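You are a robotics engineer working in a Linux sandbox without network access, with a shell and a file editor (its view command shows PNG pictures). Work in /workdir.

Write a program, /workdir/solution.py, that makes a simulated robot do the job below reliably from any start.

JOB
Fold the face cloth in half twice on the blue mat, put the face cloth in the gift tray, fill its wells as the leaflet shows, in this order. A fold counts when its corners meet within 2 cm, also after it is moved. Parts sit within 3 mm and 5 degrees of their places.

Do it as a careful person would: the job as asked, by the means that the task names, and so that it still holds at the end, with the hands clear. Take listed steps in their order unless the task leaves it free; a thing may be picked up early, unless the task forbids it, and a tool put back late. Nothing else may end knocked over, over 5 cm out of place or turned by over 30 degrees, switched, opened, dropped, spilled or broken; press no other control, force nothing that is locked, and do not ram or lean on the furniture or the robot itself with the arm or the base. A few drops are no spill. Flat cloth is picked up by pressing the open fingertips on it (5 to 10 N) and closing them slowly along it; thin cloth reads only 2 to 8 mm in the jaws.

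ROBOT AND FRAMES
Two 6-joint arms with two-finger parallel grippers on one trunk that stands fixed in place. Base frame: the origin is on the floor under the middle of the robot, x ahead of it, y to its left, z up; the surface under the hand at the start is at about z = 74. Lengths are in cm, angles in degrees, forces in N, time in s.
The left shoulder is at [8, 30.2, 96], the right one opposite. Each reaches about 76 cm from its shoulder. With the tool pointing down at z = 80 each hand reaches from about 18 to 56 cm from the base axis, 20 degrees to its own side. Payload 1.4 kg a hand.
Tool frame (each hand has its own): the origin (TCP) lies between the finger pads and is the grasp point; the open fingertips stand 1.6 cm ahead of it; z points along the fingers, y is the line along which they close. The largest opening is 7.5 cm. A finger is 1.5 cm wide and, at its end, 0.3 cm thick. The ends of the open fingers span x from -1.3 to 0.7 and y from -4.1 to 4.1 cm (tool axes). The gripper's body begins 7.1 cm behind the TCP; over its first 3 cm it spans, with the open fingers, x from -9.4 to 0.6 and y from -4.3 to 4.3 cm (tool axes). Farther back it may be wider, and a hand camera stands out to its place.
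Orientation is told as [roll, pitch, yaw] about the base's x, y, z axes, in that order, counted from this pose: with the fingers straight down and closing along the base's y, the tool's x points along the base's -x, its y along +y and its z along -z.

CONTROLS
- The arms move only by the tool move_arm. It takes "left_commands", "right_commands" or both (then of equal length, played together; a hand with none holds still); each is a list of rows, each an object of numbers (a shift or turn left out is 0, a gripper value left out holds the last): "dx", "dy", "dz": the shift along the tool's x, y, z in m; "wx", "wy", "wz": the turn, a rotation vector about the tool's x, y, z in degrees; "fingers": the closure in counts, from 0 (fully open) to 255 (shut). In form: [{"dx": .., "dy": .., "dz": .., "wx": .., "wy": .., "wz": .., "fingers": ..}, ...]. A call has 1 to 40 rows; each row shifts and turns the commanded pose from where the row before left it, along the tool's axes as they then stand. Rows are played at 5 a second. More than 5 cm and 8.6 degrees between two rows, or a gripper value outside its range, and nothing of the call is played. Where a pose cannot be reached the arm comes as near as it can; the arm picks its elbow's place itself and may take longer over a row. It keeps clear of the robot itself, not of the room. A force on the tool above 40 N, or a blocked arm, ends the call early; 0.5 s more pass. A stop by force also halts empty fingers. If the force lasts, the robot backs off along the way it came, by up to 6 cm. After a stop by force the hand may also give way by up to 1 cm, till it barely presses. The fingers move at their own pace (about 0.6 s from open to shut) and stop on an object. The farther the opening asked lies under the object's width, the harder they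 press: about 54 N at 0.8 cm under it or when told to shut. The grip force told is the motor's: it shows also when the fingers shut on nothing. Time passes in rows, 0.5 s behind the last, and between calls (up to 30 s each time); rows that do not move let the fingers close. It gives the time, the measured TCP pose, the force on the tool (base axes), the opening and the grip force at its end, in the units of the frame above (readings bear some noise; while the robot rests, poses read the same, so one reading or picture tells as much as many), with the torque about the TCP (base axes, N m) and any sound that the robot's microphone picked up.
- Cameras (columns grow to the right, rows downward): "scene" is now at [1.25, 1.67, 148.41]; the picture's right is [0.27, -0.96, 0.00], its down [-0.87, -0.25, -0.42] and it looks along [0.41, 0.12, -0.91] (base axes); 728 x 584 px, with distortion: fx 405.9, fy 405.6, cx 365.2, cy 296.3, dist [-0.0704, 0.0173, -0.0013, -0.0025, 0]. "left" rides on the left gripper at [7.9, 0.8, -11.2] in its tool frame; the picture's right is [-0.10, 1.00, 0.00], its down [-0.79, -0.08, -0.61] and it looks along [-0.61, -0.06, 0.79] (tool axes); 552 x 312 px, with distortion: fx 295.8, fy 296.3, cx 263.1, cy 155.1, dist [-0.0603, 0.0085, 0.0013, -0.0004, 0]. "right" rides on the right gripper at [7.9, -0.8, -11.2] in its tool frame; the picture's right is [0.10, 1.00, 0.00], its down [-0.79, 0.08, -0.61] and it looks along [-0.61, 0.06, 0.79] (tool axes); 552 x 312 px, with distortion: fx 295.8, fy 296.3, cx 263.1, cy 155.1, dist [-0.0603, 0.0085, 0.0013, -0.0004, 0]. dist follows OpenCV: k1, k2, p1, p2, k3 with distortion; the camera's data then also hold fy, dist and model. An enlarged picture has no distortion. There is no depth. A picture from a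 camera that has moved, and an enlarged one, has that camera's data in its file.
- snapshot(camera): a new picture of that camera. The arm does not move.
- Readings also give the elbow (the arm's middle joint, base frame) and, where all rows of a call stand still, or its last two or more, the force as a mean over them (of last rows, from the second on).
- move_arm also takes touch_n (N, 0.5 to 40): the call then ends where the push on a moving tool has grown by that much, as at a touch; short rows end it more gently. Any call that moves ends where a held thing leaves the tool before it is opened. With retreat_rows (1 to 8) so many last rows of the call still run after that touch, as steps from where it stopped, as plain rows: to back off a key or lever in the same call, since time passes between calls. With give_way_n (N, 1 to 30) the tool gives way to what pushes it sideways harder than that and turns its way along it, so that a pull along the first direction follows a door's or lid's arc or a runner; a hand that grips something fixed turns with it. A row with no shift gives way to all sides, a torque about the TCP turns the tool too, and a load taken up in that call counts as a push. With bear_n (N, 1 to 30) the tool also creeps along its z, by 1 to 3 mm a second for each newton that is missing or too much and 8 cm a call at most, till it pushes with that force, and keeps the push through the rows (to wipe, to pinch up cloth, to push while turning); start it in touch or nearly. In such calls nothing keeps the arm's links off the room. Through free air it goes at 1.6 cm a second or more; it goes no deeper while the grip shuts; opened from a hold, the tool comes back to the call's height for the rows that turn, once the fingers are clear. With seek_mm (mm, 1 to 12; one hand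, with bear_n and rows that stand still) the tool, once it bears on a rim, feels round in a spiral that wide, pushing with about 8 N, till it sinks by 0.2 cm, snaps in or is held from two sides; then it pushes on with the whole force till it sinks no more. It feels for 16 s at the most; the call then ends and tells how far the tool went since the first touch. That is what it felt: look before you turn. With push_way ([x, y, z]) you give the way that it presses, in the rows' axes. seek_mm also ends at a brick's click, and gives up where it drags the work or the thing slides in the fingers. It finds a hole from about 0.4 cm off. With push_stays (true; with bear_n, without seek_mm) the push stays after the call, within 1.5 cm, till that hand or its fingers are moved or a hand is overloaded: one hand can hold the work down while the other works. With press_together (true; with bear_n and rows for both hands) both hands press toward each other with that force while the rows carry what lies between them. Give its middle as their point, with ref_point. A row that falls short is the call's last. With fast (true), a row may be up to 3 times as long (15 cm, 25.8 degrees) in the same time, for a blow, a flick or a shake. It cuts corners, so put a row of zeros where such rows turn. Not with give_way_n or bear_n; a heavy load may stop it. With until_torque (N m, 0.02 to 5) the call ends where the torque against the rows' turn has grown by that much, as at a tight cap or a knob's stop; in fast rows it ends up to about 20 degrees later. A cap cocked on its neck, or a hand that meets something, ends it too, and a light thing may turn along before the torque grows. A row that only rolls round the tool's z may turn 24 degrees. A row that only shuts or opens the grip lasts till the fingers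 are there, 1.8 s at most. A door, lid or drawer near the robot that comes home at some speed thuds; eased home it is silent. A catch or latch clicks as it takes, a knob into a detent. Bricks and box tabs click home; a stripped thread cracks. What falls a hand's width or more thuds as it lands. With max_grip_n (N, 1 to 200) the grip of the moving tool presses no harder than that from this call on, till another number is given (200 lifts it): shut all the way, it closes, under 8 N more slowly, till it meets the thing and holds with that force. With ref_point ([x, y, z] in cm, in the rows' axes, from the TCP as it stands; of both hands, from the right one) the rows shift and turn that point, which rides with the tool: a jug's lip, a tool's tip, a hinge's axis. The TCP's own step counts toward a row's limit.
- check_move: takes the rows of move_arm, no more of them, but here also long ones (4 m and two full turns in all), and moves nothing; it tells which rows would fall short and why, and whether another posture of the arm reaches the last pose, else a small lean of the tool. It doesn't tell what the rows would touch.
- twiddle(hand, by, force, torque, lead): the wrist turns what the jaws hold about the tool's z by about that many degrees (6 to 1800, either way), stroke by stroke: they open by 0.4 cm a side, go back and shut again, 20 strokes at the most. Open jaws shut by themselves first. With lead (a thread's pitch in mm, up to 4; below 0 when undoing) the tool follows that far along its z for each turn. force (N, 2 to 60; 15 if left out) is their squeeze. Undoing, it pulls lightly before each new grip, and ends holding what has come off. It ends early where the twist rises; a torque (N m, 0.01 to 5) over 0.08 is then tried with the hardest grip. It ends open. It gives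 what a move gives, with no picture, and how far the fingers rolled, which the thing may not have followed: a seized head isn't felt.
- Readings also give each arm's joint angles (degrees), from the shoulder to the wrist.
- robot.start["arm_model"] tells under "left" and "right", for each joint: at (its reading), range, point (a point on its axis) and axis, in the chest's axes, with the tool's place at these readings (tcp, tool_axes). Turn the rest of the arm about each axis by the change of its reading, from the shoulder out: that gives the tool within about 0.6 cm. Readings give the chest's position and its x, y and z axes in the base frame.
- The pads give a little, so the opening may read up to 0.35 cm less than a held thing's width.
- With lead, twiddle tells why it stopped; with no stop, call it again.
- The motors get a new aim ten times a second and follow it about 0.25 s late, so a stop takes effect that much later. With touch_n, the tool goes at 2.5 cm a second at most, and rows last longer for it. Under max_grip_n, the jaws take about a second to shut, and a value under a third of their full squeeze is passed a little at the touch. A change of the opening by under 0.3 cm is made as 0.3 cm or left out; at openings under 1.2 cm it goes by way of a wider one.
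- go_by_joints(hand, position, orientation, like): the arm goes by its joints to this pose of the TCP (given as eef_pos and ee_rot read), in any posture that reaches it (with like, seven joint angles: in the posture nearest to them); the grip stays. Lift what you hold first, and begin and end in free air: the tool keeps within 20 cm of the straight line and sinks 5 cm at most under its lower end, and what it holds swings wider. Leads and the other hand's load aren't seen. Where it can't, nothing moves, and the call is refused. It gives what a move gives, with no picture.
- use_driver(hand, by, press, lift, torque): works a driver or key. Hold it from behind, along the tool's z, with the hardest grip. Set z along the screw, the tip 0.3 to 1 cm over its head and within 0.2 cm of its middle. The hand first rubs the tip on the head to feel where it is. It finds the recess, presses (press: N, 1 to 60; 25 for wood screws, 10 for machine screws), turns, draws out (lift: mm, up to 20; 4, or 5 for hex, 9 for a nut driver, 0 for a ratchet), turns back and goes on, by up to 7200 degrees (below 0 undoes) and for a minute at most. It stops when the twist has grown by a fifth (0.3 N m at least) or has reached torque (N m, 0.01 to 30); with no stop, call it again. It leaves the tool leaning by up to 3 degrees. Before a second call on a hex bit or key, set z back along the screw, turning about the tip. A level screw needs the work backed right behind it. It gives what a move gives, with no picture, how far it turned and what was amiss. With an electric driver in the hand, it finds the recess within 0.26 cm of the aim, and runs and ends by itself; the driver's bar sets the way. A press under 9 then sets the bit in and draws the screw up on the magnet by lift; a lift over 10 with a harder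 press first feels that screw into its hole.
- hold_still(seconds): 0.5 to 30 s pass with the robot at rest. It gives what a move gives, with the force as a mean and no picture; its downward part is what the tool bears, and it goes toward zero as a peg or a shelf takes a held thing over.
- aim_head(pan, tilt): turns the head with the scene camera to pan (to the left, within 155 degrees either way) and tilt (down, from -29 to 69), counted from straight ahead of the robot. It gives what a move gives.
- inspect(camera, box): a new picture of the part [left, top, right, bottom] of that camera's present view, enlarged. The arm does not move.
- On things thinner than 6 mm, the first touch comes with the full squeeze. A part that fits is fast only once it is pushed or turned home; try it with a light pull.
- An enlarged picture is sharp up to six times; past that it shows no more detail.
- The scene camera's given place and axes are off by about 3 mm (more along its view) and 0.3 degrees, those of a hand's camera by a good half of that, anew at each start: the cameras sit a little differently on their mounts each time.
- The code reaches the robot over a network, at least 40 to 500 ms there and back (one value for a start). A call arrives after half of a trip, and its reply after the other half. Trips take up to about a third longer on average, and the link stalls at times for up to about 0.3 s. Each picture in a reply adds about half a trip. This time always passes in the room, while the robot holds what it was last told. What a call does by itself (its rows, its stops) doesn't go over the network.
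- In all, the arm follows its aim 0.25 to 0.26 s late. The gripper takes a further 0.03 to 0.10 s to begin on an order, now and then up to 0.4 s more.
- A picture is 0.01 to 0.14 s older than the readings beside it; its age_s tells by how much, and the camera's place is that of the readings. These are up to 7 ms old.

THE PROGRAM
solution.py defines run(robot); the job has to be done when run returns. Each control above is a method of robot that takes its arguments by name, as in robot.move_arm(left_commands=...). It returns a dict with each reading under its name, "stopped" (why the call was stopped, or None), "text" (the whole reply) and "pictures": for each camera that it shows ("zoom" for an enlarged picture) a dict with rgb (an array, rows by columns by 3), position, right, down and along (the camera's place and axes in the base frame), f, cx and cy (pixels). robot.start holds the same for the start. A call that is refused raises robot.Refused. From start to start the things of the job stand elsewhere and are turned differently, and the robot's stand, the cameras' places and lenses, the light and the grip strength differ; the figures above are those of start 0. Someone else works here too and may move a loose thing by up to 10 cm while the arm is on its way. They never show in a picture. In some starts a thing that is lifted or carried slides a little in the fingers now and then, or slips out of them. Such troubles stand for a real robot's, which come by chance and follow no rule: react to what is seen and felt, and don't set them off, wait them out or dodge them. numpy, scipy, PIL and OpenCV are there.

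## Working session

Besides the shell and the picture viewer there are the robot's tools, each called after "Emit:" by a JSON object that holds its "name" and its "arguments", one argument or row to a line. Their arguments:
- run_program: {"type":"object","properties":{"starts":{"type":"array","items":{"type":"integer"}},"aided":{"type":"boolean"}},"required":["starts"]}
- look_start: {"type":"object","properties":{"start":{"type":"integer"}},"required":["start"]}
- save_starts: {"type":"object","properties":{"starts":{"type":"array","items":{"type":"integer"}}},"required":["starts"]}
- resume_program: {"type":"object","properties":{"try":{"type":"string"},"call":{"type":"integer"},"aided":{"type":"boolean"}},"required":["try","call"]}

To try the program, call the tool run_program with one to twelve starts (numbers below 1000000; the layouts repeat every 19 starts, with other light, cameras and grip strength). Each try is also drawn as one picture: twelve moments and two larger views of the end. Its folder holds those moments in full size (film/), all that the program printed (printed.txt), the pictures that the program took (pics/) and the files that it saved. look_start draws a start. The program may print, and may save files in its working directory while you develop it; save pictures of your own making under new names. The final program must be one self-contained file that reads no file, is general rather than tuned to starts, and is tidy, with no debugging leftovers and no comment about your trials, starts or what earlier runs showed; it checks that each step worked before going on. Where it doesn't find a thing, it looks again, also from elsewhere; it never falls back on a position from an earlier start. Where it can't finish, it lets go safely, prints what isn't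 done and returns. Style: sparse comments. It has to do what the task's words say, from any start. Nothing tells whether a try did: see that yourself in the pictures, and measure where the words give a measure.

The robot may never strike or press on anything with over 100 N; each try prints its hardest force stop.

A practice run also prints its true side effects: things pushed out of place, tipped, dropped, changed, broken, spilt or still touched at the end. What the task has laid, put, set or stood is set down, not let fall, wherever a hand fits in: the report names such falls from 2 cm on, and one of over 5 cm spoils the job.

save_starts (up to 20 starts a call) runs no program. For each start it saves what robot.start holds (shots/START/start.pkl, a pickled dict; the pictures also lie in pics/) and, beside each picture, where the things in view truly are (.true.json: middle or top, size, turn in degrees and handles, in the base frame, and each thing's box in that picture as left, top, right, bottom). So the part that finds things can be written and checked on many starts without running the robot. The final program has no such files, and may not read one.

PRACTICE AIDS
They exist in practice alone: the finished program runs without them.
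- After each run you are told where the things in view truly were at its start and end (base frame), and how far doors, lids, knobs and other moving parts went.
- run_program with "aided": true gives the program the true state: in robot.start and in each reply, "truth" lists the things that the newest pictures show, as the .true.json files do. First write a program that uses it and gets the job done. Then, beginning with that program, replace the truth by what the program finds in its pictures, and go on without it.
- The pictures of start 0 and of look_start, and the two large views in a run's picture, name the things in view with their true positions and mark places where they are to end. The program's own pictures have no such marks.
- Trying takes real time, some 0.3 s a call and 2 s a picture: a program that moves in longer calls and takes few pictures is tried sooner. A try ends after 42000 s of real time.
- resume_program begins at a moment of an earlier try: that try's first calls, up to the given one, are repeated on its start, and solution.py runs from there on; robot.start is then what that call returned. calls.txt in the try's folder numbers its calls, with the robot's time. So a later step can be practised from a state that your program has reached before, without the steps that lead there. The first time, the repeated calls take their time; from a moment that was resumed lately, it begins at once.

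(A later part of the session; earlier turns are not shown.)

```bash
cd /workdir && cat src/i_worker.py src/h_room.py
```

```text
class Worker(Body):
    """The robot at the table: what it has seen there, and its ways between the things."""
    PARKED = {'left': (102, 33, 99, 0, 0, 0), 'right': (-35, 24, 98, 0, 0, 0)}
    GAZES = ((24, 58), (50, 62), (-8, 62))

    def __init__(self, robot):
        super().__init__(robot)
        self.room = Room()
        self.gaze = self.view = self.mat = self.mat_front = self.mat_area = self.back = None
        self.tray = self.board = self.ground = None
        self.goods, self.found, self.packed, self.cloth_packed = make_goods(), {}, [], False

    def raised(self, hand, pose, z):
        """That pose, lifted to at least z and drawn in as far as the arm needs for it."""
        polar = hand.kin.polar(*pose)
        if polar[2] >= z:
            return pose
        x = grid(np.arange(0, 12, 1.5), np.arange(0, 31, 10))
        x = x[np.argsort(x[:, 0] + x[:, 1] / 5)]
        polar[2] = z
        p, R = hand.kin.pose(polar - x[:, :1] * [0, 1, 0, 0, 0, 0] - x[:, 1:] * [0, 0, 0, 0, 0, 1])
        best = np.minimum(hand.margin(p, R), 2.5).argmax()
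        return p[best], R[best]

    def route(self, hand, p, R):
        """The way up, and the way round and down to this pose, just high enough to clear everything."""
        hand.resync()
        load, enough = (None, 1.5) if hand.load is None else (hand.load.points, 1.1)
        for z in np.arange(MAT_Z + 3, MAT_Z + 27, 1.5 if load is None else 0.6):
            start, goal = self.raised(hand, hand.aim, z), self.raised(hand, (p, R), z)
            gaps = self.room.clearance(hand, *hand.kin.arc(start, goal, 48), hand.opening, (), load)
            if gaps.min() > enough or gaps.min() > min(gaps[0], gaps[-1]) - 0.2 and z > MAT_Z + 12:
                break
        count = 1 + int(max(dist(start[0], goal[0]) / 6, np.linalg.norm(to_rotvec(start[1].T @ goal[1])) / 22,
                            abs(hand.kin.polar(*start)[3] - hand.kin.polar(*goal)[3]) / 22))
        return [start] * (start is not hand.aim), list(zip(*hand.kin.arc(start, goal, count))) + [(p, R)] * int(goal[0][2] > p[2] + 0.01)

    def travel(self, hand, p, R):
        up, onward = self.route(hand, p, R)
        if up:
            self.move({hand: up})
            self.settle([hand], 0.4, 1)
        self.move({hand: onward}, step=4.3 if hand.load is None else 3.1)

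    def parked(self, hand):
        return dist(hand.p, hand.kin.pose(self.PARKED[hand.name])[0]) < 3

    def park(self, *hands):
        paths = {hand: sum(self.route(hand, *hand.kin.pose(self.PARKED[hand.name])), [])
                 for hand in hands or self.hands if not self.parked(hand)}
        if paths:
            length = max(map(len, paths.values()))
            self.move({hand: path + path[-1:] * (length - len(path)) for hand, path in paths.items()})

    def turn_head(self, gaze):
        if gaze != self.gaze:
            self.robot.aim_head(pan=gaze[0], tilt=gaze[1])
            self.gaze, self.view = gaze, self.snap()

    def find_mat(self):
        self.turn_head(self.GAZES[0])
        self.mat = mat_colour(self.view, cover(self.view, [at(rectangle((18, 35), (42, 20)), MAT_Z)]))
        blue = colour_shares(self.view, self.mat)['mat']
        strip = grid(np.arange(20.5, 40, 0.25), np.arange(-5, 45, 1.0), [MAT_Z]).reshape(-1, 50, 3)
        rows = sample(blue, self.view.project(strip)).mean(1)
        self.mat_front = strip[np.argmax(rows > 0.6 * rows.max()), 0, 0]
        patches = ndi.label(ndi.binary_opening(blue > 0.5, iterations=2))[0]
        largest = patches == 1 + np.bincount(patches.ravel(), minlength=2)[1:].argmax()
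        self.mat_area = outline_round(self.view.on_level(np.argwhere(largest)[::7, ::-1], MAT_Z))

    def spot_wooden(self, kind, known, hiding=()):
        """The tray or the board, where it was known to be or anywhere in view; None if it is not made out."""
        for guess, enough in [(copy.copy(known), 0.6)] * (known is not None) + [(None, 0.5)]:
            thing = guess or search_wooden(self.snap(), kind)
            view = self.zoom(self.view, thing.box(), 10)
            if fit_wooden(view, thing, (10, 6, 4, 3, 2), self.arms_in(view) | cover(view, hiding)) > enough:
                return thing

    def find_wooden(self, kind, known):
        for gaze in self.GAZES:
            self.turn_head(gaze)
            thing = self.spot_wooden(kind, known)
            if thing:
                break
        self.turn_head(self.GAZES[0])
        if not thing:
            raise Mishap('the %s is not to be seen' % kind.__name__.lower())
        return thing

    def find_tray(self):
        self.note_tray(self.find_wooden(Tray, self.tray))

    def tray_moved(self, hiding=()):
        """Looks, as far as the arms and these solids let it be seen, whether the tray is still in its place."""
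        tray = self.spot_wooden(Tray, self.tray, hiding)
        if tray and dist(tray.box(), self.tray.box()).max() > 0.7:
            self.hold_still(2)
            self.note_tray(self.spot_wooden(Tray, tray, hiding) or tray)
            return True
        return False

    def note_tray(self, tray):
        self.tray = tray
        self.room.put('tray', tray.solids())
        self.room.put('cloth', self.cloth_solid())
        for name in self.packed:
            self.place(self.seated(self.found[name].good))
        self.back = max(59.0, tray.box()[:, 0].max() + 2)
        self.room.put('leaflet', [at(rectangle((15, 45), (self.back + 15 + step / 3, 10)), MAT_Z + step + 6) for step in range(0, 25, 6)])

    def cloth_solid(self):
        return [self.tray.world(grid((-14.7, 1.7), (-8.2, 8.2), (0.5, 4.0)))] * self.cloth_packed

    def seated(self, good):
        return Found(good, self.tray.well(good.name) + UP * good.size[2] / 2, turn(UP, self.tray.pose[2] + 90))

    def place(self, found):
        self.found[found.good.name] = found
        self.room.put(found.good.name, [found.solid()])

    def others(self, good):
        return [found.solid() for found in self.found.values() if found.good is not good]

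    def sight(self, view, near, hiding=(), floor=0.0):
        return Sight(view, self.mat, near, self.arms_in(view) | cover(view, hiding), floor)

    def follow_goods(self):
        """Fits the loose goods anew where they were, and forgets those that have gone."""
        known = [found for name, found in self.found.items() if name not in self.packed]
        if known:
            points = np.vstack([found.solid() for found in known])
            sight = self.sight(self.zoom(self.view, points, 12), points.mean(0))
        for before in known:
            found = refit(sight, before, self.ground, (0.3, 0.3, 3, 3, 3), (0.2, 0.15, 0.1, 0.08, 0.08))
            self.place(found)
            if found.score < max(0.7, 0.8 * before.score):
                del self.found[found.good.name], self.room.prisms[found.good.name]

    def seek_goods(self):
        """Searches the mat, part by part, for the goods whose places are not known."""
        best = {}
        for gaze, y in product(self.GAZES, (52, 14, -22)):
            lost = [good for good in self.goods if good.name not in self.found]
            if not lost:
                break
            self.turn_head(gaze)
            area = rectangle((23, 26), (37, y))
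            view = self.zoom(self.view, [at(area, MAT_Z), at(area, MAT_Z + 6)])
            sight = self.sight(view, at((37, y), MAT_Z), self.others(None))
            for good in lost:
                options = [best.get(good), seek_good(sight, good, self.ground, area)]
                best[good] = found = max(filter(None, options), key=lambda one: one.score, default=None)
                if found and found.score > (1.03 if y > 0 else 0.75):
                    self.place(found)
        self.turn_head(self.GAZES[0])

    def survey(self):
        self.find_tray()
        self.board = self.find_wooden(Board, self.board)
        self.room.put('board', [self.board.box()])
        self.ground = Ground(self.board, self.tray, self.cloth_packed)
        self.follow_goods()
        self.seek_goods()

    def fingers_in(self, view, hand):
        return cover(view, [solid @ hand.R.T + hand.p for solid in finger_solids(hand.opening)], 4)

    def arms_in(self, view):
        """A mask of the arms in a picture of the scene camera."""
        cube, solids = grid((-1, 1), (-1, 1), (-1, 1)), []
        for hand in self.hands:
            joints = hand.kin.chain(hand.p, hand.R)[1][1:5]
            solids += [np.vstack([a + 4.5 * cube, b + 4.5 * cube]) for a, b in zip(joints, joints[1:])]
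            parts = finger_solids(hand.opening) + [CAMERA + 2 * cube, hand.kin.wrist + UP * 3 + 4.5 * cube]
            parts += [] if hand.load is None else [hand.load.points]
            solids += [part @ hand.R.T + hand.p for part in parts]
        return cover(view, solids, 2)

    def view_tray(self, hand):
        """Looks at the tray with the wrist turned three ways, and more if a look fails."""
        x = grid(np.arange(-180, 180, 15), np.arange(-10, 41, 10), (-20, 0, 20), (22, 26, 30, 34), (2, 8))
        R = grip_axes(*x[:, :3].T)
        gaze = R @ unit([-0.55, 0, 0.84])
        p = self.tray.world(x[:, 4:] * [1, 0, 0]) - gaze * x[:, 3:4] - R @ CAMERA
        fit = np.nonzero((p[:, 2] > MAT_Z + 9) & (self.room.ease(hand, p, R, 7.5) > 1.9))[0]
        roll = hand.kin.chain(p[fit], R[fit])[0][:, 5]
        cost = x[fit, 3] / 8 + 3 * gaze[fit, 2] + abs(x[fit, 2]) / 60 - x[fit, 4] / 12
        for tried, wanted in enumerate((-70, 0, 70, 35, -35)):
            if len(hand.looks) >= 3 or tried - len(hand.looks) > 1 or not len(fit):
                break
            best = fit[np.argmin(cost + abs(roll - wanted) / 20)]
            self.travel(hand, p[best], R[best])
            view = self.snap(hand)
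            placed = place_camera(view, self.tray, self.fingers_in(view, hand), (6.0, 2.0) if len(hand.looks) < 2 else (2.0, 0.7))
            if placed:
                hand.learn(view.shifted(placed[0]), placed[1])
        self.park(hand)

    def calibrate(self, hand):
        """Learns an arm's errors; looks taken while the tray was moved are thrown away."""
        for _ in range(3):
            before = self.tray.box()
            self.view_tray(hand)
            self.find_tray()
            if dist(before, self.tray.box()).max() < 0.4 and len(hand.looks) > 1:
                return
            hand.forget()
        raise Mishap('the %s camera does not make out the tray' % hand.name)

    def get_ready(self):
        self.park()
        self.find_mat()
        self.survey()
        for hand in self.hands:
            self.calibrate(hand)


FINGERTIP = np.array([-0.1, 0.0, 1.6])
CAMERA = np.array([7.9, 0.0, -11.2])
# Along a finger: z, the least and the greatest x, and the thickness.
FINGER = np.array([[-7.2, -9.0, 0.7, 2.6], [-4.3, -7.0, 0.7, 2.6], [-1.2, -2.6, 0.5, 0.8], [1.65, -0.6, 0.35, 0.35]])


def finger_solids(opening):
    """The two fingers and the gripper's body in tool axes, each as the corners of a convex solid."""
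    finger = np.vstack([grid((low, high), (opening / 2, opening / 2 + thick), [z]) for z, low, high, thick in FINGER])
    return [finger, finger * [1, -1, 1], grid((-9.4, 0.8), (-4.4, 4.4), (-6.3, -8.0))]


def finger_points(opening):
    levels = np.array([1.65, 0.8, 0, -1.2, -2.3, -3.3, -4.3, -5.7, -7.2])
    slices = zip(levels, *(np.interp(levels, FINGER[:, 0], FINGER[:, k]) for k in (1, 2, 3)))
    finger = np.vstack([grid(np.linspace(low, high, 2 + int((high - low) / 1.6)), (opening / 2, opening / 2 + thick), [z])
                        for z, low, high, thick in slices])
    return np.vstack([finger, finger * [1, -1, 1]])


def hand_balls():
    """The rest of the hand as rows of x, y, z and radius."""
    body = grid(np.linspace(-8.2, -0.6, 5), np.linspace(-3.1, 3.1, 4), [-8.3], [1.6])
    return np.vstack([body, [[-4.4, 0, -12.5, 5.0], [-4.4, 0, -16.6, 4.5], [4.0, 0, -12.5, 2.0], [8.0, 0, -11.8, 2.4]]])


def outline_round(points):
    flat = np.asarray(points, np.float32)[:, :2].copy()
    return cv2.approxPolyDP(cv2.convexHull(flat), 0.08, True)[:, 0].astype(float)


class Room:
    """What stands on and round the table, as upright prisms."""
    BALLS = hand_balls()

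    def __init__(self):
        self.prisms = {}
        self.put('stand', [at(rectangle((20, 42), (-3.5, 0)), 89.5)])

    def put(self, name, solids):
        self.prisms[name] = [(outline_round(solid), solid[:, 2].max()) for solid in solids]

    def gap(self, points, radii=0.0, but=(), far=4.0):
        """How far, up to far, each set of points or balls is from the nearest thing."""
        gaps, radii = np.full(points.shape[:-1], far), np.broadcast_to(radii, points.shape[:-1])
        for name, prisms in self.prisms.items():
            for outline, top in prisms if name not in but else ():
                reach = (radii + far)[..., None]
                near = ((points < at(outline.max(0), top) + reach) & (points > at(outline.min(0), 0) - reach)).all(-1)
                apart = np.maximum(outside_by(outline, points[near]), points[near][:, 2] - top) - radii[near]
                gaps[near] = np.minimum(gaps[near], apart)
        return gaps.min(-1)

    def clearance(self, hand, p, R, opening, but=(), load=None):
        """The gap between the arm, with the tool at each of these poses, and the things."""
        def placed(points):
            return points @ R.swapaxes(-1, -2) + p[..., None, :]
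        _, _, elbow, knuckle, _, _ = hand.kin.chain(p, R)[1]
        arm = np.stack([knuckle, 0.75 * knuckle + 0.25 * elbow, 0.5 * (knuckle + elbow)], -2)
        balls = np.concatenate([placed(self.BALLS[:, :3]), arm], -2)
        radii = np.r_[self.BALLS[:, 3], 5.0, 4.5, 4.5]
        fingers = finger_points(opening)
        gaps = [self.gap(balls, radii, but) - 0.4, self.gap(placed(fingers), 0.0, but),
                (balls[..., 2] - radii).min(-1) - MAT_Z - 0.4, placed(fingers[fingers[:, 2] < -3])[..., 2].min(-1) - MAT_Z]
        return np.min(gaps + ([] if load is None else [self.gap(placed(load), 0.0, but), placed(load)[..., 2].min(-1) - MAT_Z]), 0)

    def ease(self, hand, p, R, opening, but=(), load=None):
        """The lesser of that gap and the room left in the joints, at six degrees to the cm."""
        ease = np.atleast_1d(hand.margin(p, R) / 6)
        p, R, fit = p.reshape(-1, 3), R.reshape(-1, 3, 3), ease.reshape(-1)
        reached = np.nonzero(fit > 0)[0]
        for some in np.array_split(reached, 1 + len(reached) // 500) if len(reached) else ():
            fit[some] = np.minimum(fit[some], self.clearance(hand, p[some], R[some], opening, but, load))
        return fit.reshape(ease.shape)
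```

```bash
cd /workdir && cat src/f_goods.py src/e_colour.py
```

```text
class Good:
    """A thing to be packed: its edges and the colours of its skin, about its middle, with z up."""

    def __init__(self, name, size, handle, cue, rests):
        self.name, self.size, self.handle, self.cue = name, np.array(size, float), handle, cue
        self.round = size[0] == size[1]
        self.rests = [from_rotvec(r) for r in rests]
        self.edges, self.skin = [], []

    def rim(self, radius, z, below, above):
        """A ring between two faces, each given by the slope of its normal."""
        for a in np.linspace(0, 360, int(14 * radius), endpoint=False):
            normals = [way(a) * np.cos(np.radians(s)) + UP * np.sin(np.radians(s)) for s in (below, above)]
            self.edges.append((way(a) * radius + UP * z, way(a + 90), *normals, np.zeros(3)))

    def barrel(self, radius, low, high, colours):
        for a in range(0, 360, 15):
            for z in np.linspace(low, high, int((high - low) / 0.6) + 2)[1:-1]:
                self.edges.append((way(a) * radius + UP * z, UP, way(a - 7.5), way(a + 7.5), np.ones(3)))
                if a % 30 == 0:
                    self.skin.append((way(a) * radius + UP * z, way(a), colours))

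    def disc(self, radius, z, colours):
        for p in np.vstack([circle(0.8 * radius, n=12), circle(0.4 * radius, n=6)]):
            self.skin.append((at(p, z), UP * np.sign(z), colours))

    def line(self, a, b, one, other):
        a, b = np.array(a, float), np.array(b, float)
        n = int(dist(a, b) / 0.5)
        self.edges += [(a + (b - a) * (i + 0.5) / n, unit(b - a), one, other, np.zeros(3)) for i in range(n)]

    def block(self, half, lift, colours):
        axes, half = np.eye(3), np.array(half, float)
        for i in range(3):
            u, v, w = (axes[(i + k) % 3] for k in range(3))
            for s in (-1, 1):
                for t in (-1, 1):
                    mid = (s * v + t * w) * half + UP * lift
                    self.line(mid - u * (half - 0.2), mid + u * (half - 0.2), s * v, t * w)
                for a in np.linspace(-1, 1, int(half @ v / 0.45) + 1):
                    for b in np.linspace(-1, 1, int(half @ w / 0.45) + 1):
                        p = s * u * half + (a * v + b * w) * (half - 0.4) + UP * lift
                        self.skin.append((p, s * u, colours(p, s * u)))

    def done(self):
        self.points, self.tangents, self.one, self.other, smooth = np.array(self.edges, np.float32).swapaxes(0, 1)
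        self.smooth = smooth[:, 0] > 0
        self.spots, self.normals = (np.array([s[k] for s in self.skin], np.float32) for k in (0, 1))
        self.paints = {c: np.array([s[2] == c for s in self.skin]) for c in {s[2] for s in self.skin} if c}
        self.hull = np.vstack([self.points[~self.smooth], self.spots])
        self.corners = self.hull[np.unique((self.hull @ grid(*[(-1, -0.4, 0, 0.4, 1)] * 3).T).argmax(0))]
        return self

    def extent(self, direction):
        """Its size along one of its own axes, or across a round one."""
        return self.size[np.argmax(np.abs(direction))]

    def levelled(self, R):
        """The nearest axes with which it lies still on a level top."""
        up = R[:, np.argmax(abs(R[2]))]
        if self.round:
            up = R[:, 2] if abs(R[2, 2]) > 0.7 else unit(UP - R[:, 2] * R[2, 2])
        up = up * np.sign(up[2])
        return turn(np.cross(up, UP), np.degrees(np.arccos(min(up[2], 1)))) @ R


def make_goods():
    """The goods, in the leaflet's order."""
    upright, on_side, over = (0, 0, 0), (90, 0, 0), (180, 0, 0)
    tin = Good('tin', (4.6, 4.6, 2.8), 0.85, 'white cream', (upright, on_side, over))
    tin.rim(2.21, 1.37, 0, 90), tin.rim(2.18, -1.37, -90, 0)
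    tin.barrel(2.21, -1.4, 1.4, ''), tin.disc(2.1, 1.4, 'white cream'), tin.disc(2.1, -1.4, '')

    fizzer = Good('fizzer', (3.8, 3.8, 3.2), 0.65, 'cyan', (upright, on_side))
    fizzer.rim(1.83, 1.11, 0, 80), fizzer.rim(1.84, -1.54, -90, 0)
    fizzer.barrel(1.85, -1.6, 1.2, 'cyan'), fizzer.disc(1.6, 1.45, 'cyan white'), fizzer.disc(1.7, -1.6, 'cyan white')

    bottle = Good('bottle', (3.2, 3.2, 7.6), 0.0, 'amber', (upright, on_side))
    bottle.rim(1.56, -3.75, -90, 0), bottle.rim(1.56, 1.12, 0, 25), bottle.rim(0.96, 3.77, 0, 90), bottle.rim(0.96, 2.28, 0, 0)
    bottle.barrel(1.57, -3.8, 1.2, 'amber cream'), bottle.barrel(0.94, 2.3, 3.8, 'black')
    bottle.disc(0.95, 3.8, 'black'), bottle.disc(1.5, -3.8, 'amber')
    bottle.skin += [(way(a) * 1.45 + UP * z, way(a) + 0.4 * UP, 'amber') for a in range(0, 360, 20) for z in (0.8, 1.3)]

    soap = Good('soap', (6.4, 2.4, 4.6), 0.8, 'purple', (upright, on_side, (0, 90, 0)))
    soap.block((3.14, 1.14, 2.22), 0, lambda p, n: 'cream white' if abs(p[0]) < 1.7 else 'purple')
    for x in (-1.77, 1.77):
        for s in (-1, 1):
            soap.line((x, s * 1.2, -2.2), (x, s * 1.2, 2.2), [0, s, 0], [0, s, 0])
            soap.line((x, -1.1, s * 2.3), (x, 1.1, s * 2.3), s * UP, s * UP)

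    brush = Good('brush', (7.2, 2.6, 3.5), 0.3, 'bristles', (upright, on_side, over))
    brush.block((3.5, 1.25, 1.06), -0.58, lambda p, n: '' if n[2] > 0 else 'brown wood')
    brush.skin += [((0.745 * i, 0.72 * j, 1.75), UP, 'tips') for i in range(-4, 5) for j in (-1, 0, 1)]
    brush.skin += [((0.75 * i, 0.6 * j, 1.2), unit([0, j, 0.3]), 'bristles') for i in range(-4, 5) for j in (-1, 1)]
    return [g.done() for g in (tin, fizzer, bottle, brush, soap)]


class Sight:
    """A picture made ready for matching the goods; nothing shows below the floor."""

    def __init__(self, view, mat, near, hidden=None, floor=0.0, sharpest=22.0):
        scale = view.f[0] / dist(view.pos, near)
        self.view = view.scaled(min(1.0, sharpest / scale))
        self.scale = min(scale, sharpest)
        self.open = np.ones((self.view.h, self.view.w), np.float32)
        if hidden is not None:
            self.open -= cv2.resize(hidden, (self.view.w, self.view.h), interpolation=cv2.INTER_NEAREST)
        self.open[[0, -1]] = self.open[:, [0, -1]] = 0
        self.floor = floor
        self.maps = colour_shares(self.view, mat)
        light = cv2.GaussianBlur(np.log(self.view.rgb.astype(np.float32) + 25), (0, 0), 0.9)
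        gy, gx = np.gradient(light, axis=(0, 1))
        power = (gx * gx + gy * gy).sum(-1) + 0.035 ** 2
        self.maps['slant'] = np.dstack([(gx * gx - gy * gy).sum(-1) / power, 2 * (gx * gy).sum(-1) / power])
        grey = light.mean(-1)
        spots = self.soften(grey, 0.1) - self.soften(grey, 0.35)
        self.maps['tips'] = np.clip(spots / 0.12, -0.5, 1) * np.minimum(1, self.get('white cream', 0) + 0.3)
        self.maps['bristles'] = np.clip(self.soften(np.minimum(abs(spots), 0.15), 0.4) / 0.1, 0, 1) ** 2

    def soften(self, image, blur):
        return cv2.GaussianBlur(image, (0, 0), max(0.3, blur * self.scale))

    def get(self, names, blur):
        if (names, blur) not in self.maps:
            image = sum(self.maps[n] for n in names.split())
            if names == 'tips':
                image = ndi.maximum_filter(image, 1 + 2 * int(2.2 * blur * self.scale))
            image = self.soften(image, blur)
            self.maps[names, blur] = image * np.hypot(1, 0.75 * blur * self.scale) if names == 'slant' else np.minimum(image, 1)
        return self.maps[names, blur]

    def match(self, good, places, axes, blur):
        """How well the edges and the colours agree, for each of these poses."""
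        axes, places = np.asarray(axes, np.float32), np.asarray(places, np.float32)[:, None]
        eye = (self.view.pos.astype(np.float32) - places) @ axes
        back = axes.swapaxes(1, 2)
        a, b = (((eye - good.points) * n).sum(-1) > 0 for n in (good.one, good.other))
        points, spots = good.points @ back + places, good.spots @ back + places
        px = self.view.project(points)
        t = self.view.project(points + 0.1 * good.tangents @ back) - px
        weight = np.where(good.smooth, a ^ b, a | b) * sample(self.open, px) * (points[..., 2] > self.floor)
        slant = sample(self.get('slant', blur), px)
        agree = -(slant[..., 0] * (t[..., 0] ** 2 - t[..., 1] ** 2) + slant[..., 1] * 2 * t[..., 0] * t[..., 1])
        agree = np.tanh(1.5 * agree / ((t * t).sum(-1) + 0.1))
        edges = (agree * weight).sum(1) / (weight.sum(1) + 3)
        px = self.view.project(spots)
        facing = np.clip(((eye - good.spots) * good.normals).sum(-1) / np.linalg.norm(eye, axis=-1), 0, 0.5)
        facing, total, count = facing * sample(self.open, px) * (spots[..., 2] > self.floor), 0, 0
        for paint, which in good.paints.items():
            seen = facing[:, which].sum(1) + 1.5
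            total += (sample(self.get(paint, blur / 2), px[:, which]) * facing[:, which]).sum(1) / seen
            count += 1 - 1.5 / seen
        return edges, (total + 0.05) / (count + 0.2)

    def score(self, good, places, axes, blur):
        edges, colours = self.match(good, places, axes, blur)
        return edges + 0.6 * colours


def climb(score, x, spread, blurs, count=160):
    """Finds the best x nearby: random trials, drawn ever closer round the best ones."""
    dice, x, spread = np.random.default_rng(0), np.array(x, float), np.array(spread, float)
    shape = np.diag(spread ** 2)
    for blur in blurs:
        trials = np.vstack([x, dice.multivariate_normal(x, shape, count)])
        best = trials[np.argsort(-score(trials, blur))[:count // 8]]
        weights = np.linspace(1, 0.2, len(best))
        shape = 0.3 * shape + 0.7 * np.cov((best - x).T, aweights=weights) + 0.25 * np.outer(best[0] - x, best[0] - x)
        x = np.average(best, 0, weights)
    return x, float(score(x[None], blurs[-1])[0])


class Found:
    """A good as it was seen."""

    def __init__(self, good, p, R, score=0.0):
        self.good, self.p, self.R, self.score = good, p, R, score

    def solid(self):
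        return self.good.hull @ self.R.T + self.p


def free_fit(sight, found, axes, spread, blurs):
    """The pose nearby that fits best, shifted along and turned about these axes by about that spread."""
    def poses(x):
        x = x * spread
        return found.p + x[:, :3] @ axes.T, from_rotvec(x[:, 3:] @ axes.T) @ found.R

    def score(x, blur):
        return sight.score(found.good, *poses(x), blur) - 0.01 * (np.sqrt(1 + dot(x, x)) - 1)
    x, value = climb(score, np.zeros(6), np.ones(6), blurs)
    return Found(found.good, *(a[0] for a in poses(x[None])), value)


class Ground:
    """How high above the mat the things are on which a good may lie."""
    CELL, LOW = 0.1, np.array([0.0, -70.0])

    def __init__(self, board, tray, cloth_packed):
        compartment = tray.HEIGHT + 0.4 if cloth_packed else tray.FLOOR
        parts = [(board, board.OUTLINE, board.HEIGHT), (tray, tray.OUTLINE, tray.HEIGHT), (tray, tray.INLAY, tray.FOAM),
                 (tray, rectangle((9.5, 9.5), tray.COMPARTMENT[:2]), compartment)]
        self.exact = np.zeros((1700, 900), np.float32)
        for thing, outline, height in parts + [(tray, well, tray.FLOOR) for well in tray.WELLS.values()]:
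            cv2.fillConvexPoly(self.exact, self.cells(thing.world(at(outline, 0))), height)
        self.least, self.most = cv2.erode(self.exact, np.ones((7, 7))), cv2.dilate(self.exact, np.ones((7, 7)))

    def cells(self, points):
        return np.round((points[..., :2] - self.LOW) / self.CELL).clip(0, [899, 1699]).astype(np.int32)

    def under(self, points, heights):
        cells = self.cells(points)
        return heights[cells[..., 1], cells[..., 0]]

    def rest(self, good, rest, x):
        """Poses from rows of (x, y, yaw, two tilts), let down on the ground, and how unlikely each is."""
        places, axes, tilt = at(x[:, :2], MAT_Z), from_rotvec(x[:, 2:3] * UP) @ rest, at(x[:, 3:], 0)
        low = self.under(places, self.least)
        uneven = self.under(good.hull @ axes.swapaxes(1, 2) + places[:, None], self.most).max(1) > low
        axes = from_rotvec(tilt * uneven[:, None]) @ axes
        hull = good.hull @ axes.swapaxes(1, 2)
        heights = self.under(hull + places[:, None], self.exact)
        on_low = low - hull[..., 2].min(1)
        on_high = np.where(heights > low[:, None], heights - hull[..., 2], 0).max(1)
        gap = np.minimum(abs(on_low - on_high), np.linalg.norm(tilt, axis=1) / 10 + (on_high > on_low))
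        gap *= uneven & (self.under(places, self.most) == low)
        places[:, 2] += np.maximum(on_low, on_high)
        return places, axes, 0.08 * gap + (1e-3 if good.round else 3e-3) * np.linalg.norm(tilt, axis=1)


def settle_fit(sight, good, rest, x, ground, spread, blurs):
    def score(x, blur):
        places, axes, odd = ground.rest(good, rest, x)
        return sight.score(good, places, axes, blur) - odd - 0.06 * (rest[2, 2] < 0.9)
    x, value = climb(score, x, spread, blurs)
    places, axes, _ = ground.rest(good, rest, x[None])
    return Found(good, places[0], axes[0], value)


def refit(sight, found, ground, spread, blurs):
    rest = found.good.levelled(found.R)
    return settle_fit(sight, found.good, rest, np.r_[found.p[:2], 0, to_rotvec(found.R @ rest.T)[:2]], ground, spread, blurs)


def seek_good(sight, good, ground, area):
    """The likeliest pose of a good within that outline."""
    cue = sight.get(good.cue, 0.9) - 0.7 * sight.get(good.cue, 3.0)
    rows, cols = np.nonzero((cue == ndi.maximum_filter(cue, int(3 * sight.scale))) & (cue > 0.03) & (sight.open > 0))
    peaks = sight.view.on_level(np.c_[cols, rows], MAT_Z + 2.8)[np.argsort(-cue[rows, cols])]
    seeds, steps = [], np.arange(-1.8, 1.9, 0.6)
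    for peak in peaks[outside_by(area, peaks) < 0][:5]:
        for k, rest in enumerate(good.rests):
            upright = abs(rest[2, 2]) > 0.9
            yaws = [0] if good.round and upright else np.arange(0, 180 if good.name == 'soap' or upright else 360, 15)
            x = grid(peak[0] + steps, peak[1] + steps, yaws, [0], [0])
            value = sight.score(good, *ground.rest(good, rest, x)[:2], 0.3)
            seeds.append((value.max(), k, x[value.argmax()]))
    seeds.sort(key=lambda seed: -seed[0])
    seeds = [seed for seed in seeds if seed[1] == 0][:2] + [seed for seed in seeds if seed[1] > 0][:3]
    found = [settle_fit(sight, good, good.rests[k], x, ground, (0.4, 0.4, 7, 10, 10), (0.25, 0.2, 0.15, 0.12, 0.08, 0.08))
             for _, k, x in seeds]
    return max(found, key=lambda one: one.score, default=None)


# Colours as log ratios to the mat's, with the range of their shading and the tolerance of their hue.
PALETTE = {
    'mat': ((0.0, 0.0, 0.0), (-0.7, 0.15), 0.06),
    'cream': ((0.74, 0.5, 0.24), (-0.75, 0.1), 0.06),
    'white': ((0.85, 0.66, 0.47), (-0.2, 0.3), 0.05),
    'wood': ((0.66, 0.3, -0.1), (-0.3, 0.15), 0.07),
    'brown': ((0.3, -0.12, -0.6), (-0.8, 0.2), 0.08),
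    'amber': ((0.3, -0.7, -1.7), (-0.6, 0.3), 0.25),
    'cyan': ((0.2, 0.5, 0.5), (-0.9, 0.25), 0.09),
    'purple': ((0.55, 0.1, 0.35), (-1.0, 0.2), 0.1),
    'black': ((-0.5, -0.66, -0.8), (-1.0, 0.3), 0.1),
}
COLOURS = list(PALETTE)


def mat_colour(view, area):
    """The colour of the bluest large part of that area of the picture."""
    px = cv2.blur(view.rgb, (5, 5))[area > 0].astype(float)
    blue = np.log((px[:, 2] + 10) / (px[:, 0] + 10))
    lo, hi = np.percentile(blue, (70, 92))
    return np.median(px[(blue >= lo) & (blue <= hi)], 0)


def exposed_like(view, mat):
    """The mat's colour at this picture's exposure."""
    px = cv2.blur(view.rgb, (5, 5))[::3, ::3].reshape(-1, 3).astype(float) + 1
    gain = px[:, 0] / mat[0]
    off = np.abs(np.log(px / np.minimum(gain[:, None] * mat + 1, 256))).max(1)
    same = (off < 0.07) & (px[:, 0] < 240) & (px[:, 0] > 30)
    return mat * np.percentile(gain[same], 60) if same.mean() > 0.02 else mat * 125 / mat[0]


def colour_shares(view, mat):
    """For each pixel, how likely each colour of the palette is."""
    levels = np.log(np.arange(48) * 255 / 47 + 8).astype(np.float32)
    table = np.stack(np.meshgrid(levels, levels, levels, indexing='ij'), -1).reshape(-1, 3)
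    mat, likely = exposed_like(view, mat), []
    for ratio, (dark, light), tolerance in PALETTE.values():
        cost = np.inf
        for shade in np.linspace(dark, light, 7):
            d = table - np.log(np.minimum(mat * np.exp(np.add(ratio, shade)), 255) + 8).astype(np.float32)
            level = d.mean(1)
            cost = np.minimum(cost, (((d - level[:, None]) ** 2).sum(1)) / tolerance ** 2 + (level / 0.15) ** 2)
        likely.append((1 + cost / 4) ** -3)
    likely = np.stack(likely, -1)
    likely /= 0.5 * (likely.max(1) + likely.sum(1))[:, None] + 0.004
    index = np.round(cv2.GaussianBlur(view.rgb, (0, 0), 0.8) * (47 / 255)).astype(int) @ [48 * 48, 48, 1]
    return dict(zip(COLOURS, np.moveaxis(likely[index], -1, 0).copy()))
```

```bash
cd /workdir && cat src/d_wood.py src/c_motion.py
```

```text
MAT_Z = 74.0
WOOD, LIGHT = np.eye(2)


def rectangle(half, centre=(0, 0)):
    return np.array([[-1, -1], [1, -1], [1, 1], [-1, 1]]) * np.array(half, float) + centre


def circle(radius, centre=(0, 0), n=24):
    a = np.linspace(0, 2 * np.pi, n, endpoint=False)
    return np.c_[np.cos(a), np.sin(a)] * radius + centre


def along(polygon, gap=0.6):
    """Points on an anticlockwise polygon's sides, with the outward normals."""
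    points, normals = [], []
    for a, b in zip(polygon, np.roll(polygon, -1, 0)):
        n = max(1, int(dist(a, b) / gap))
        points.append(a + (b - a) * ((np.arange(n) + 0.5) / n)[:, None])
        normals.append(np.tile(unit([b[1] - a[1], a[0] - b[0]]), (n, 1)))
    return np.vstack(points), np.vstack(normals)


def outside_by(polygon, points):
    """How far points lie outside an anticlockwise convex polygon; below zero within."""
    sides = np.roll(polygon, -1, 0) - polygon
    sides = sides / np.maximum(np.linalg.norm(sides, axis=1), 1e-9)[:, None]
    d = np.asarray(points, float)[..., None, :2] - polygon
    return (d[..., 0] * sides[:, 1] - d[..., 1] * sides[:, 0]).max(-1)


def sample(image, px):
    px = np.asarray(px, np.float32)
    flat = px.reshape(-1, px.shape[-2], 2)
    out = cv2.remap(image, flat[..., 0], flat[..., 1], cv2.INTER_LINEAR, borderMode=cv2.BORDER_REPLICATE)
    return out.reshape(px.shape[:-1] + image.shape[2:])


class Wooden:
    """A wooden thing on the mat, known by the edges where its wood ends."""

    def __init__(self, pose):
        self.pose = np.array(pose, float)

    def world(self, points, pose=None):
        x, y, yaw = self.pose if pose is None else pose
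        return np.asarray(points, float) @ turn(UP, yaw).T + [x, y, MAT_Z]

    def local(self, points):
        return (np.asarray(points, float) - [*self.pose[:2], MAT_Z]) @ turn(UP, self.pose[2])

    def footprint(self):
        return self.world(np.c_[self.OUTLINE, np.zeros(4)])[:, :2]

    def box(self):
        return np.vstack([self.world(np.c_[self.OUTLINE, np.full(4, z)]) for z in (0, self.HEIGHT)])

    def edges(self, eye):
        """The edges seen from eye, in own axes: points, the way in which the tone falls, and which tone that is."""
        p, n = along(self.OUTLINE, self.GAP)
        return at(p, self.HEIGHT), at(n, 0), np.tile(WOOD, (len(p), 1))

    def tones(self, view, blur):
        """Two pictures: one in which this wood is lighter than what borders on it, and the plain lightness."""
        r, b = view.rgb[..., 0].astype(np.float32), view.rgb[..., 2].astype(np.float32)
        both = cv2.GaussianBlur(np.dstack([r - self.BLUE * b, 0.35 * (r + b)]), (0, 0), blur)
        return both / (cv2.GaussianBlur(r + b, (0, 0), 4 + 2 * blur)[..., None] + 40)


class Board(Wooden):
    OUTLINE, HEIGHT, GAP, BLUE = rectangle((9.5, 13.5)), 0.9, 0.4, 0.3


class Tray(Wooden):
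    """x points from the cloth's compartment to the wells."""
    OUTLINE, HEIGHT, GAP, BLUE = rectangle((16.5, 10.0)), 2.8, 0.8, 1.0
    FLOOR, FOAM = 0.52, 1.68
    COMPARTMENT = np.array([-6.5, 0.0, FLOOR])
    INLAY = rectangle((6.25, 9.5), (9.75, 0))
    WELLS = {'tin': circle(2.45, (12.72, 0.2)), 'fizzer': circle(2.05, (12.72, -6.11)),
             'bottle': circle(1.75, (12.72, 6.22)), 'brush': rectangle((1.45, 3.75), (6.6, -4.6)),
             'soap': rectangle((1.35, 3.35), (6.6, 4.8))}

    def well(self, name):
        return self.world(at(self.WELLS[name].mean(0), self.FLOOR))

    def solids(self):
        walls = [rectangle((16.5, 0.3), (0, 9.7 * s)) for s in (-1, 1)] + [rectangle((0.3, 10), (u, 0)) for u in (-16.2, 3.2, 16.2)]
        parts = [at(wall, self.HEIGHT) for wall in walls] + [at(self.INLAY, self.FOAM), at(self.OUTLINE, self.FLOOR)]
        return [self.world(part) for part in parts]

    def edges(self, eye):
        def depth_in(hole, points, z):
            """How far inside the hole the sight lines to these points cross that level."""
            return -outside_by(hole, eye[:2] + (points[:, :2] - eye[:2]) * (z - eye[2]) / (points[:, 2:] - eye[2]))

        def add(p, n, tone, seen):
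            found.append((p[seen], at(n, 0)[seen], np.tile(tone, (seen.sum(), 1))))
        found = [super().edges(eye)]
        p, n, _ = found[0]
        add(at(p, 0), n, WOOD, dot(eye - p, n) > 0.2 * eye[2])
        p, n = along(self.INLAY)
        brim = at(p, self.HEIGHT)
        depth = depth_in(self.INLAY, brim, self.FOAM)
        add(brim, -n, WOOD, depth > 0.03)
        add(brim, -n, LIGHT, depth < -0.12)
        for well in self.WELLS.values():
            p, n = along(well, 0.35)
            floor, rim = at(p, self.FLOOR), at(p, self.FOAM)
            clear, depth = depth_in(self.INLAY, rim, self.HEIGHT) > 0.15, depth_in(well, rim, self.FLOOR)
            add(floor, n, WOOD, (depth_in(well, floor, self.FOAM) > 0.03) & (depth_in(self.INLAY, floor, self.HEIGHT) > 0.15))
            add(rim, n, WOOD, clear & (depth > 0.03))
            add(rim, -n, LIGHT, clear & (depth < -0.2))
        return [np.vstack(part) for part in zip(*found)]


def edge_normals(view, points, outward):
    px = view.project(points)
    t = view.project(points + 0.01 * np.cross(UP, outward)) - px
    n = np.c_[-t[:, 1], t[:, 0]] / np.maximum(np.linalg.norm(t, axis=1), 1e-9)[:, None]
    return px, n


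def edge_hits(view, tones, points, outward, which, reach, hidden=None):
    """Where the edge truly is near each of its points: pixels, normals, which were found, and which are in sight."""
    px, n = edge_normals(view, points, outward)
    s = np.arange(-reach - 1, reach + 1.01, 0.5)
    fall = -np.gradient(dot(sample(tones, px[:, None] + n[:, None] * s[:, None]), which[:, None]), axis=1)
    k = (fall * (1 - 0.3 * (s / s[-1]) ** 2))[:, 1:-1].argmax(1) + 1
    a, b, c = (fall[np.arange(len(k)), k + i] for i in (-1, 0, 1))
    shift = 0.5 * (a - c) / np.minimum(a - 2 * b + c, -1e-9)
    hit = px + n * (s[k] + 0.5 * np.clip(shift, -1, 1))[:, None]
    seen = view.holds(points, 4)
    if hidden is not None:
        seen &= sample(hidden, px[None])[0] == 0
    return hit, n, seen & (b > 0.011) & (abs(shift) < 1), seen


def robust_fit(misses, x, prior, tolerance):
    """The x, of about the prior's size, with the least misses, outliers aside; its covariance; the misses left."""
    off = misses(x)
    slopes = np.stack([misses(x + step) - off for step in 0.01 * np.eye(len(x))]) / 0.01
    for _ in range(8):
        weighted = slopes / (1 + (off / max(tolerance, 0.7)) ** 2)
        covariance = np.linalg.inv(weighted @ slopes.T + np.diag(prior ** -2.0))
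        x = x - covariance @ (weighted @ off + x / prior ** 2)
        off = misses(x)
    return x, covariance, off


def search_wooden(view, kind):
    """The best pose for such a thing anywhere on the table."""
    cell, low = 0.5, np.array([5.0, -55.0])
    x, y = np.meshgrid(low[0] + cell * np.arange(160), low[1] + cell * np.arange(300), indexing='ij')
    model = kind([0, 0, 0])
    plan = sample(model.tones(view, 0.8)[..., 0].copy(), view.project(at(np.dstack([x, y]), MAT_Z + kind.HEIGHT / 2)))
    p, n, _ = model.edges(np.array([0, 0, 1e3]))
    slopes = [np.clip(-4 * np.gradient(cv2.GaussianBlur(plan, (0, 0), 1), axis=a), -0.15, 0.15) for a in (0, 1)]
    found = []
    for yaw in range(-90, 90, 3):
        R = turn(UP, yaw)
        cells = np.round((p @ R.T)[:, :2] / cell).astype(int) + 42
        score = 0
        for a in (0, 1):
            kernel = np.zeros((85, 85), np.float32)
            np.add.at(kernel, tuple(cells.T), (n @ R.T)[:, a])
            score = score + cv2.filter2D(slopes[a], -1, kernel, borderType=cv2.BORDER_CONSTANT)
        i = np.unravel_index(score.argmax(), score.shape)
        found.append((float(score[i]), x[i], y[i], yaw))
    tries = [kind([px, py, yaw + flip]) for _, px, py, yaw in sorted(found)[-4:] for flip in (0, 180)]
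    return max(tries, key=lambda thing: fit_wooden(view, thing, (5, 4, 3, 2)))


def fit_wooden(view, thing, reaches, hidden=None):
    """Moves the thing onto its edges in the picture; gives the share of those in sight that was found."""
    tones, x = thing.tones(view, 0.8), np.r_[thing.pose, 1.0]
    for reach in reaches:
        p, n, which = thing.edges(thing.local(view.pos))
        hit, normal, ok, seen = edge_hits(view, tones, thing.world(p * x[3]), n @ turn(UP, x[2]).T, which, reach, hidden)
        if ok.sum() < 20:
            return 0.0

        def misses(x):
            off = view.project(thing.world(p[ok] * x[3], x[:3])) - hit[ok]
            return np.r_[(off * normal[ok]).sum(1), 300 * (x[3] - 1)]
        x = least_squares(misses, x, loss='soft_l1' if reach > 3 else 'cauchy', max_nfev=30).x
        thing.pose = x[:3]
    return (abs(misses(x)) < 1.5).sum() / max(seen.sum(), 0.3 * len(p))


def place_camera(view, thing, hidden, prior):
    """The turn and shift, of about that size, that lay a camera's picture on the thing's edges, with their covariance."""
    p, n, which = thing.edges(thing.local(view.pos))
    keep = view.holds(thing.world(p), -30)
    p, n, which = thing.world(p[keep]), n[keep] @ turn(UP, thing.pose[2]).T, which[keep]
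    if len(p) < 30:
        return None
    rough, prior = prior[0] > 1, np.repeat(prior, 3)
    steps = np.linspace(-1.3, 1.3, 13) if rough else np.linspace(-2, 2, 9)
    tries = np.roll(np.pad(grid(steps, steps, steps), ((0, 0), (0, 3))), 0 if rough else 3, 1) * prior
    px = view.project((p - view.pos - tries[:, None, 3:]) @ from_rotvec(tries[:, :3]) + view.pos)
    soft, sharp, normal = thing.tones(view, 2.0), thing.tones(view, 0.8), edge_normals(view, p, n)[1]
    gain = dot(sample(soft, px - 4 * normal) - sample(soft, px + 4 * normal), which).clip(-0.12, 0.12)
    x = tries[(gain * (sample(hidden, px) == 0)).sum(1).argmax()]
    for reach in (12, 8) * rough + (6, 4, 3, 2):
        hit, normal, ok, seen = edge_hits(view.shifted(x), sharp, p, n, which, reach, hidden)
        x, covariance, off = robust_fit(lambda x: dot(view.shifted(x).project(p[ok]) - hit[ok], normal[ok]), x, prior, reach / 4)
    agree = (abs(off) < 1.2).sum()
    return (x, covariance) if agree > max(0.55 * seen.sum(), 60 if rough else 25) else None


def cover(view, solids, grow=0):
    """A mask of what these convex solids hide in the picture."""
    mask = np.zeros((view.h, view.w), np.uint8)
    for solid in solids:
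        depth = (solid - view.pos) @ view.R[:, 2] - 3
        front, behind = solid[depth > 0], solid[depth <= 0]
        share = depth[depth > 0, None] / (depth[depth > 0, None] - depth[depth <= 0])
        cut = front[:, None] + (behind - front[:, None]) * share[..., None]
        if len(front):
            px = view.project(np.vstack([front, cut.reshape(-1, 3)]))
            cv2.fillConvexPoly(mask, cv2.convexHull(np.round(px * 8).astype(np.int32)), 1, shift=3)
    return cv2.dilate(mask, np.ones((2 * grow + 1,) * 2, np.uint8)) if grow else mask


class Mishap(Exception):
    """A step did not work."""


class Hand:
    """One arm. Its joints read with constant errors, which are learnt from its camera's pictures of the tray."""
    # Joint offsets, turn and shift of the arm's base, turn and shift of the camera's mount.
    FAULT_SPREAD = np.array([0.6, 0.6, 0.7, 2.5, 2.5, 3.0] + [0.3] * 3 + [0.5] * 3 + [0.2] * 6)
    PLAY = np.array([0.25] * 3 + [0.1] * 3)

    def __init__(self, name, start):
        self.name, self.side = name, 1 if name == 'left' else -1
        self.kin = Kinematics(start['arm_model'][name], np.array(start['chest position'], float))
        self.fault, self.looks, self.load = np.zeros(18), [], None
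        self.read(start)
        self.resync()
        self.width = self.opening

    def forget(self):
        self.fault, self.looks = np.zeros(18), []
        self.p, self.R = self.reading
        self.resync()

    def read(self, reply):
        self.reading = np.array(reply[self.name + '_eef_pos'], float), from_rpy(reply[self.name + '_ee_rot'])
        self.opening, self.grip = float(reply[self.name + '_opening']), float(reply[self.name + '_gripper_force'])
        self.p, self.R = self.true(*self.reading, self.fault)

    def resync(self):
        self.order, self.aim = self.reading, (self.p, self.R)

    def true(self, p, R, fault):
        """Where the tool truly is when it is read at this pose."""
        _, points, axes = self.kin.chain(p, R)
        spins = [axis * offset for axis, offset in zip(axes, fault)]
        for point, spin in zip(points[::-1] + [at((40, 0), MAT_Z)], spins[::-1] + [fault[6:9]]):
            Q = from_rotvec(spin)
            p, R = point + apply(Q, p - point), Q @ R
        return p + fault[9:12], R

    def told(self, p, R, rounds=4):
        """The pose to ask for, to get the tool truly to this one."""
        q, Q = p, R
        for _ in range(rounds):
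            a, A = self.true(q, Q, self.fault)
            q, Q = q + p - a, R @ A.swapaxes(-1, -2) @ Q
        return q, Q

    def margin(self, p, R):
        return self.kin.margin(*self.told(p, R, 1))

    def camera(self, mount, reading, fault):
        p, R = self.true(*reading, fault)
        return p + R @ (mount[0] + fault[15:]), R @ from_rotvec(fault[12:15]) @ mount[1]

    def learn(self, view, covariance):
        """Takes in a picture whose camera has been put in its true place."""
        def misses(fault):
            found = [fault / self.FAULT_SPREAD]
            for view, weight in self.looks:
                p, R = self.camera(view.mount, view.reading, fault)
                found.append(weight @ np.r_[to_rotvec(R @ view.R.T), p - view.pos])
            return np.concatenate(found)
        self.looks.append((view, np.linalg.cholesky(np.linalg.inv(covariance + np.diag(self.PLAY ** 2))).T))
        self.fault = least_squares(misses, self.fault, loss='soft_l1', f_scale=2, diff_step=1e-4, max_nfev=8).x
        self.p, self.R = self.true(*self.reading, self.fault)
        self.aim = self.true(*self.order, self.fault)

    def rows_to(self, order, count, width):
        (start, axes), rows = self.order, []
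        whole = to_rotvec(axes.T @ order[1])
        for share in np.arange(1, count + 1) / count:
            p, R = self.order
            q, Q = self.kin.within_reach(start + (order[0] - start) * share, axes @ from_rotvec(whole * share))
            shift, spin = R.T @ (q - p), to_rotvec(R.T @ Q)
            shift, spin = (v * min(1, most / (np.linalg.norm(v) + 1e-9)) for v, most in ((shift, 4.95), (spin, 8.5)))
            rows.append(dict(zip(('dx', 'dy', 'dz', 'wx', 'wy', 'wz'), np.r_[(shift / 100).round(5), spin.round(2)].tolist())))
            if width != self.width:
                rows[-1]['fingers'] = counts(self.width + (width - self.width) * share)
            self.order = p + R @ shift, R @ from_rotvec(spin)
        self.width = width
        return rows


def counts(width):
    return int(round(255 * (1 - np.clip(width, 0, 7.5) / 7.5)))


class Body:
    """The robot's calls, in true poses."""

    def __init__(self, robot):
        self.robot = robot
        self.hands = self.left, self.right = Hand('left', robot.start), Hand('right', robot.start)

    def note(self, reply):
        for hand in self.hands:
            if hand.name + '_eef_pos' in reply:
                hand.read(reply)
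        return reply

    def play(self, rows, may_stop=False, **options):
        for first in range(0, max(map(len, rows.values())), 40):
            commands = {hand.name + '_commands': some[first:first + 40] for hand, some in rows.items()}
            try:
                reply = self.note(self.robot.move_arm(**commands, **options))
            except self.robot.Refused as refusal:
                reply = {'stopped': 'a move was refused: %s' % refusal}
            stop = reply['stopped'] or next((key for key in reply if 'out of reach' in key), None)
            if stop or 'bear_n' in options:
                for hand in rows:
                    hand.resync()
            if stop and not may_stop:
                raise Mishap(stop)
            if stop:
                return stop

    def move(self, paths, step=4.3, spin=7.5, **options):
        """Straight lines through {hand: [(place, axes), ...]}, the hands in step; a third entry is the opening."""
        rows = {hand: [] for hand in paths}
        for goals in zip(*paths.values()):
            orders = [hand.told(np.asarray(goal[0], float), goal[1]) for hand, goal in zip(paths, goals)]
            count = max(max(dist(p, hand.order[0]) / step, np.linalg.norm(to_rotvec(hand.order[1].T @ R)) / spin)
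                        for hand, (p, R) in zip(paths, orders))
            for hand, goal, order in zip(paths, goals, orders):
                rows[hand] += hand.rows_to(order, max(1, int(np.ceil(count))), goal[2] if len(goal) > 2 else hand.width)
                hand.aim = np.asarray(goal[0], float), goal[1]
        return self.play(rows, **options)

    def go(self, hand, p, R=None, **options):
        return self.move({hand: [(p, hand.aim[1] if R is None else R)]}, **options)

    def stay(self, hand, count, **options):
        return self.play({hand: [{'dx': 0.0}] * count}, **options)

    def hold_still(self, seconds):
        self.note(self.robot.hold_still(seconds=seconds))

    def jaws(self, hands, width, **options):
        for hand in hands:
            hand.width = width
        return self.play({hand: [{'fingers': counts(width)}] for hand in hands}, **options)

    def settle(self, hands, within=0.12, rounds=3):
        """Makes up for what the soft joints leave the tools short of their aims."""
        aims = {hand: [hand.aim] for hand in hands}
        for _ in range(rounds):
            if all(dist(hand.p, hand.aim[0]) < within for hand in hands):
                break
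            for hand in hands:
                hand.resync()
            self.move(aims)

    def snap(self, hand=None):
        camera = hand.name if hand else 'scene'
        view = View(self.note(self.robot.snapshot(camera=camera))['pictures'][camera])
        if hand:
            p, R = view.reading = hand.reading
            view.mount = R.T @ (view.pos - p), R.T @ view.R
            view.pos, view.R = hand.camera(view.mount, view.reading, hand.fault)
        return view

    def zoom(self, view, points, pad=6):
        px = view.project(np.reshape(points, (-1, 3)))
        lo = np.clip(px.min(0) - pad, 0, [view.w - 20, view.h - 20])
        hi = np.clip(px.max(0) + pad, lo + 19, [view.w - 1, view.h - 1])
        box = [int(lo[0]), int(lo[1]), int(hi[0]), int(hi[1])]
        return View(self.note(self.robot.inspect(camera='scene', box=box))['pictures']['zoom'])
```

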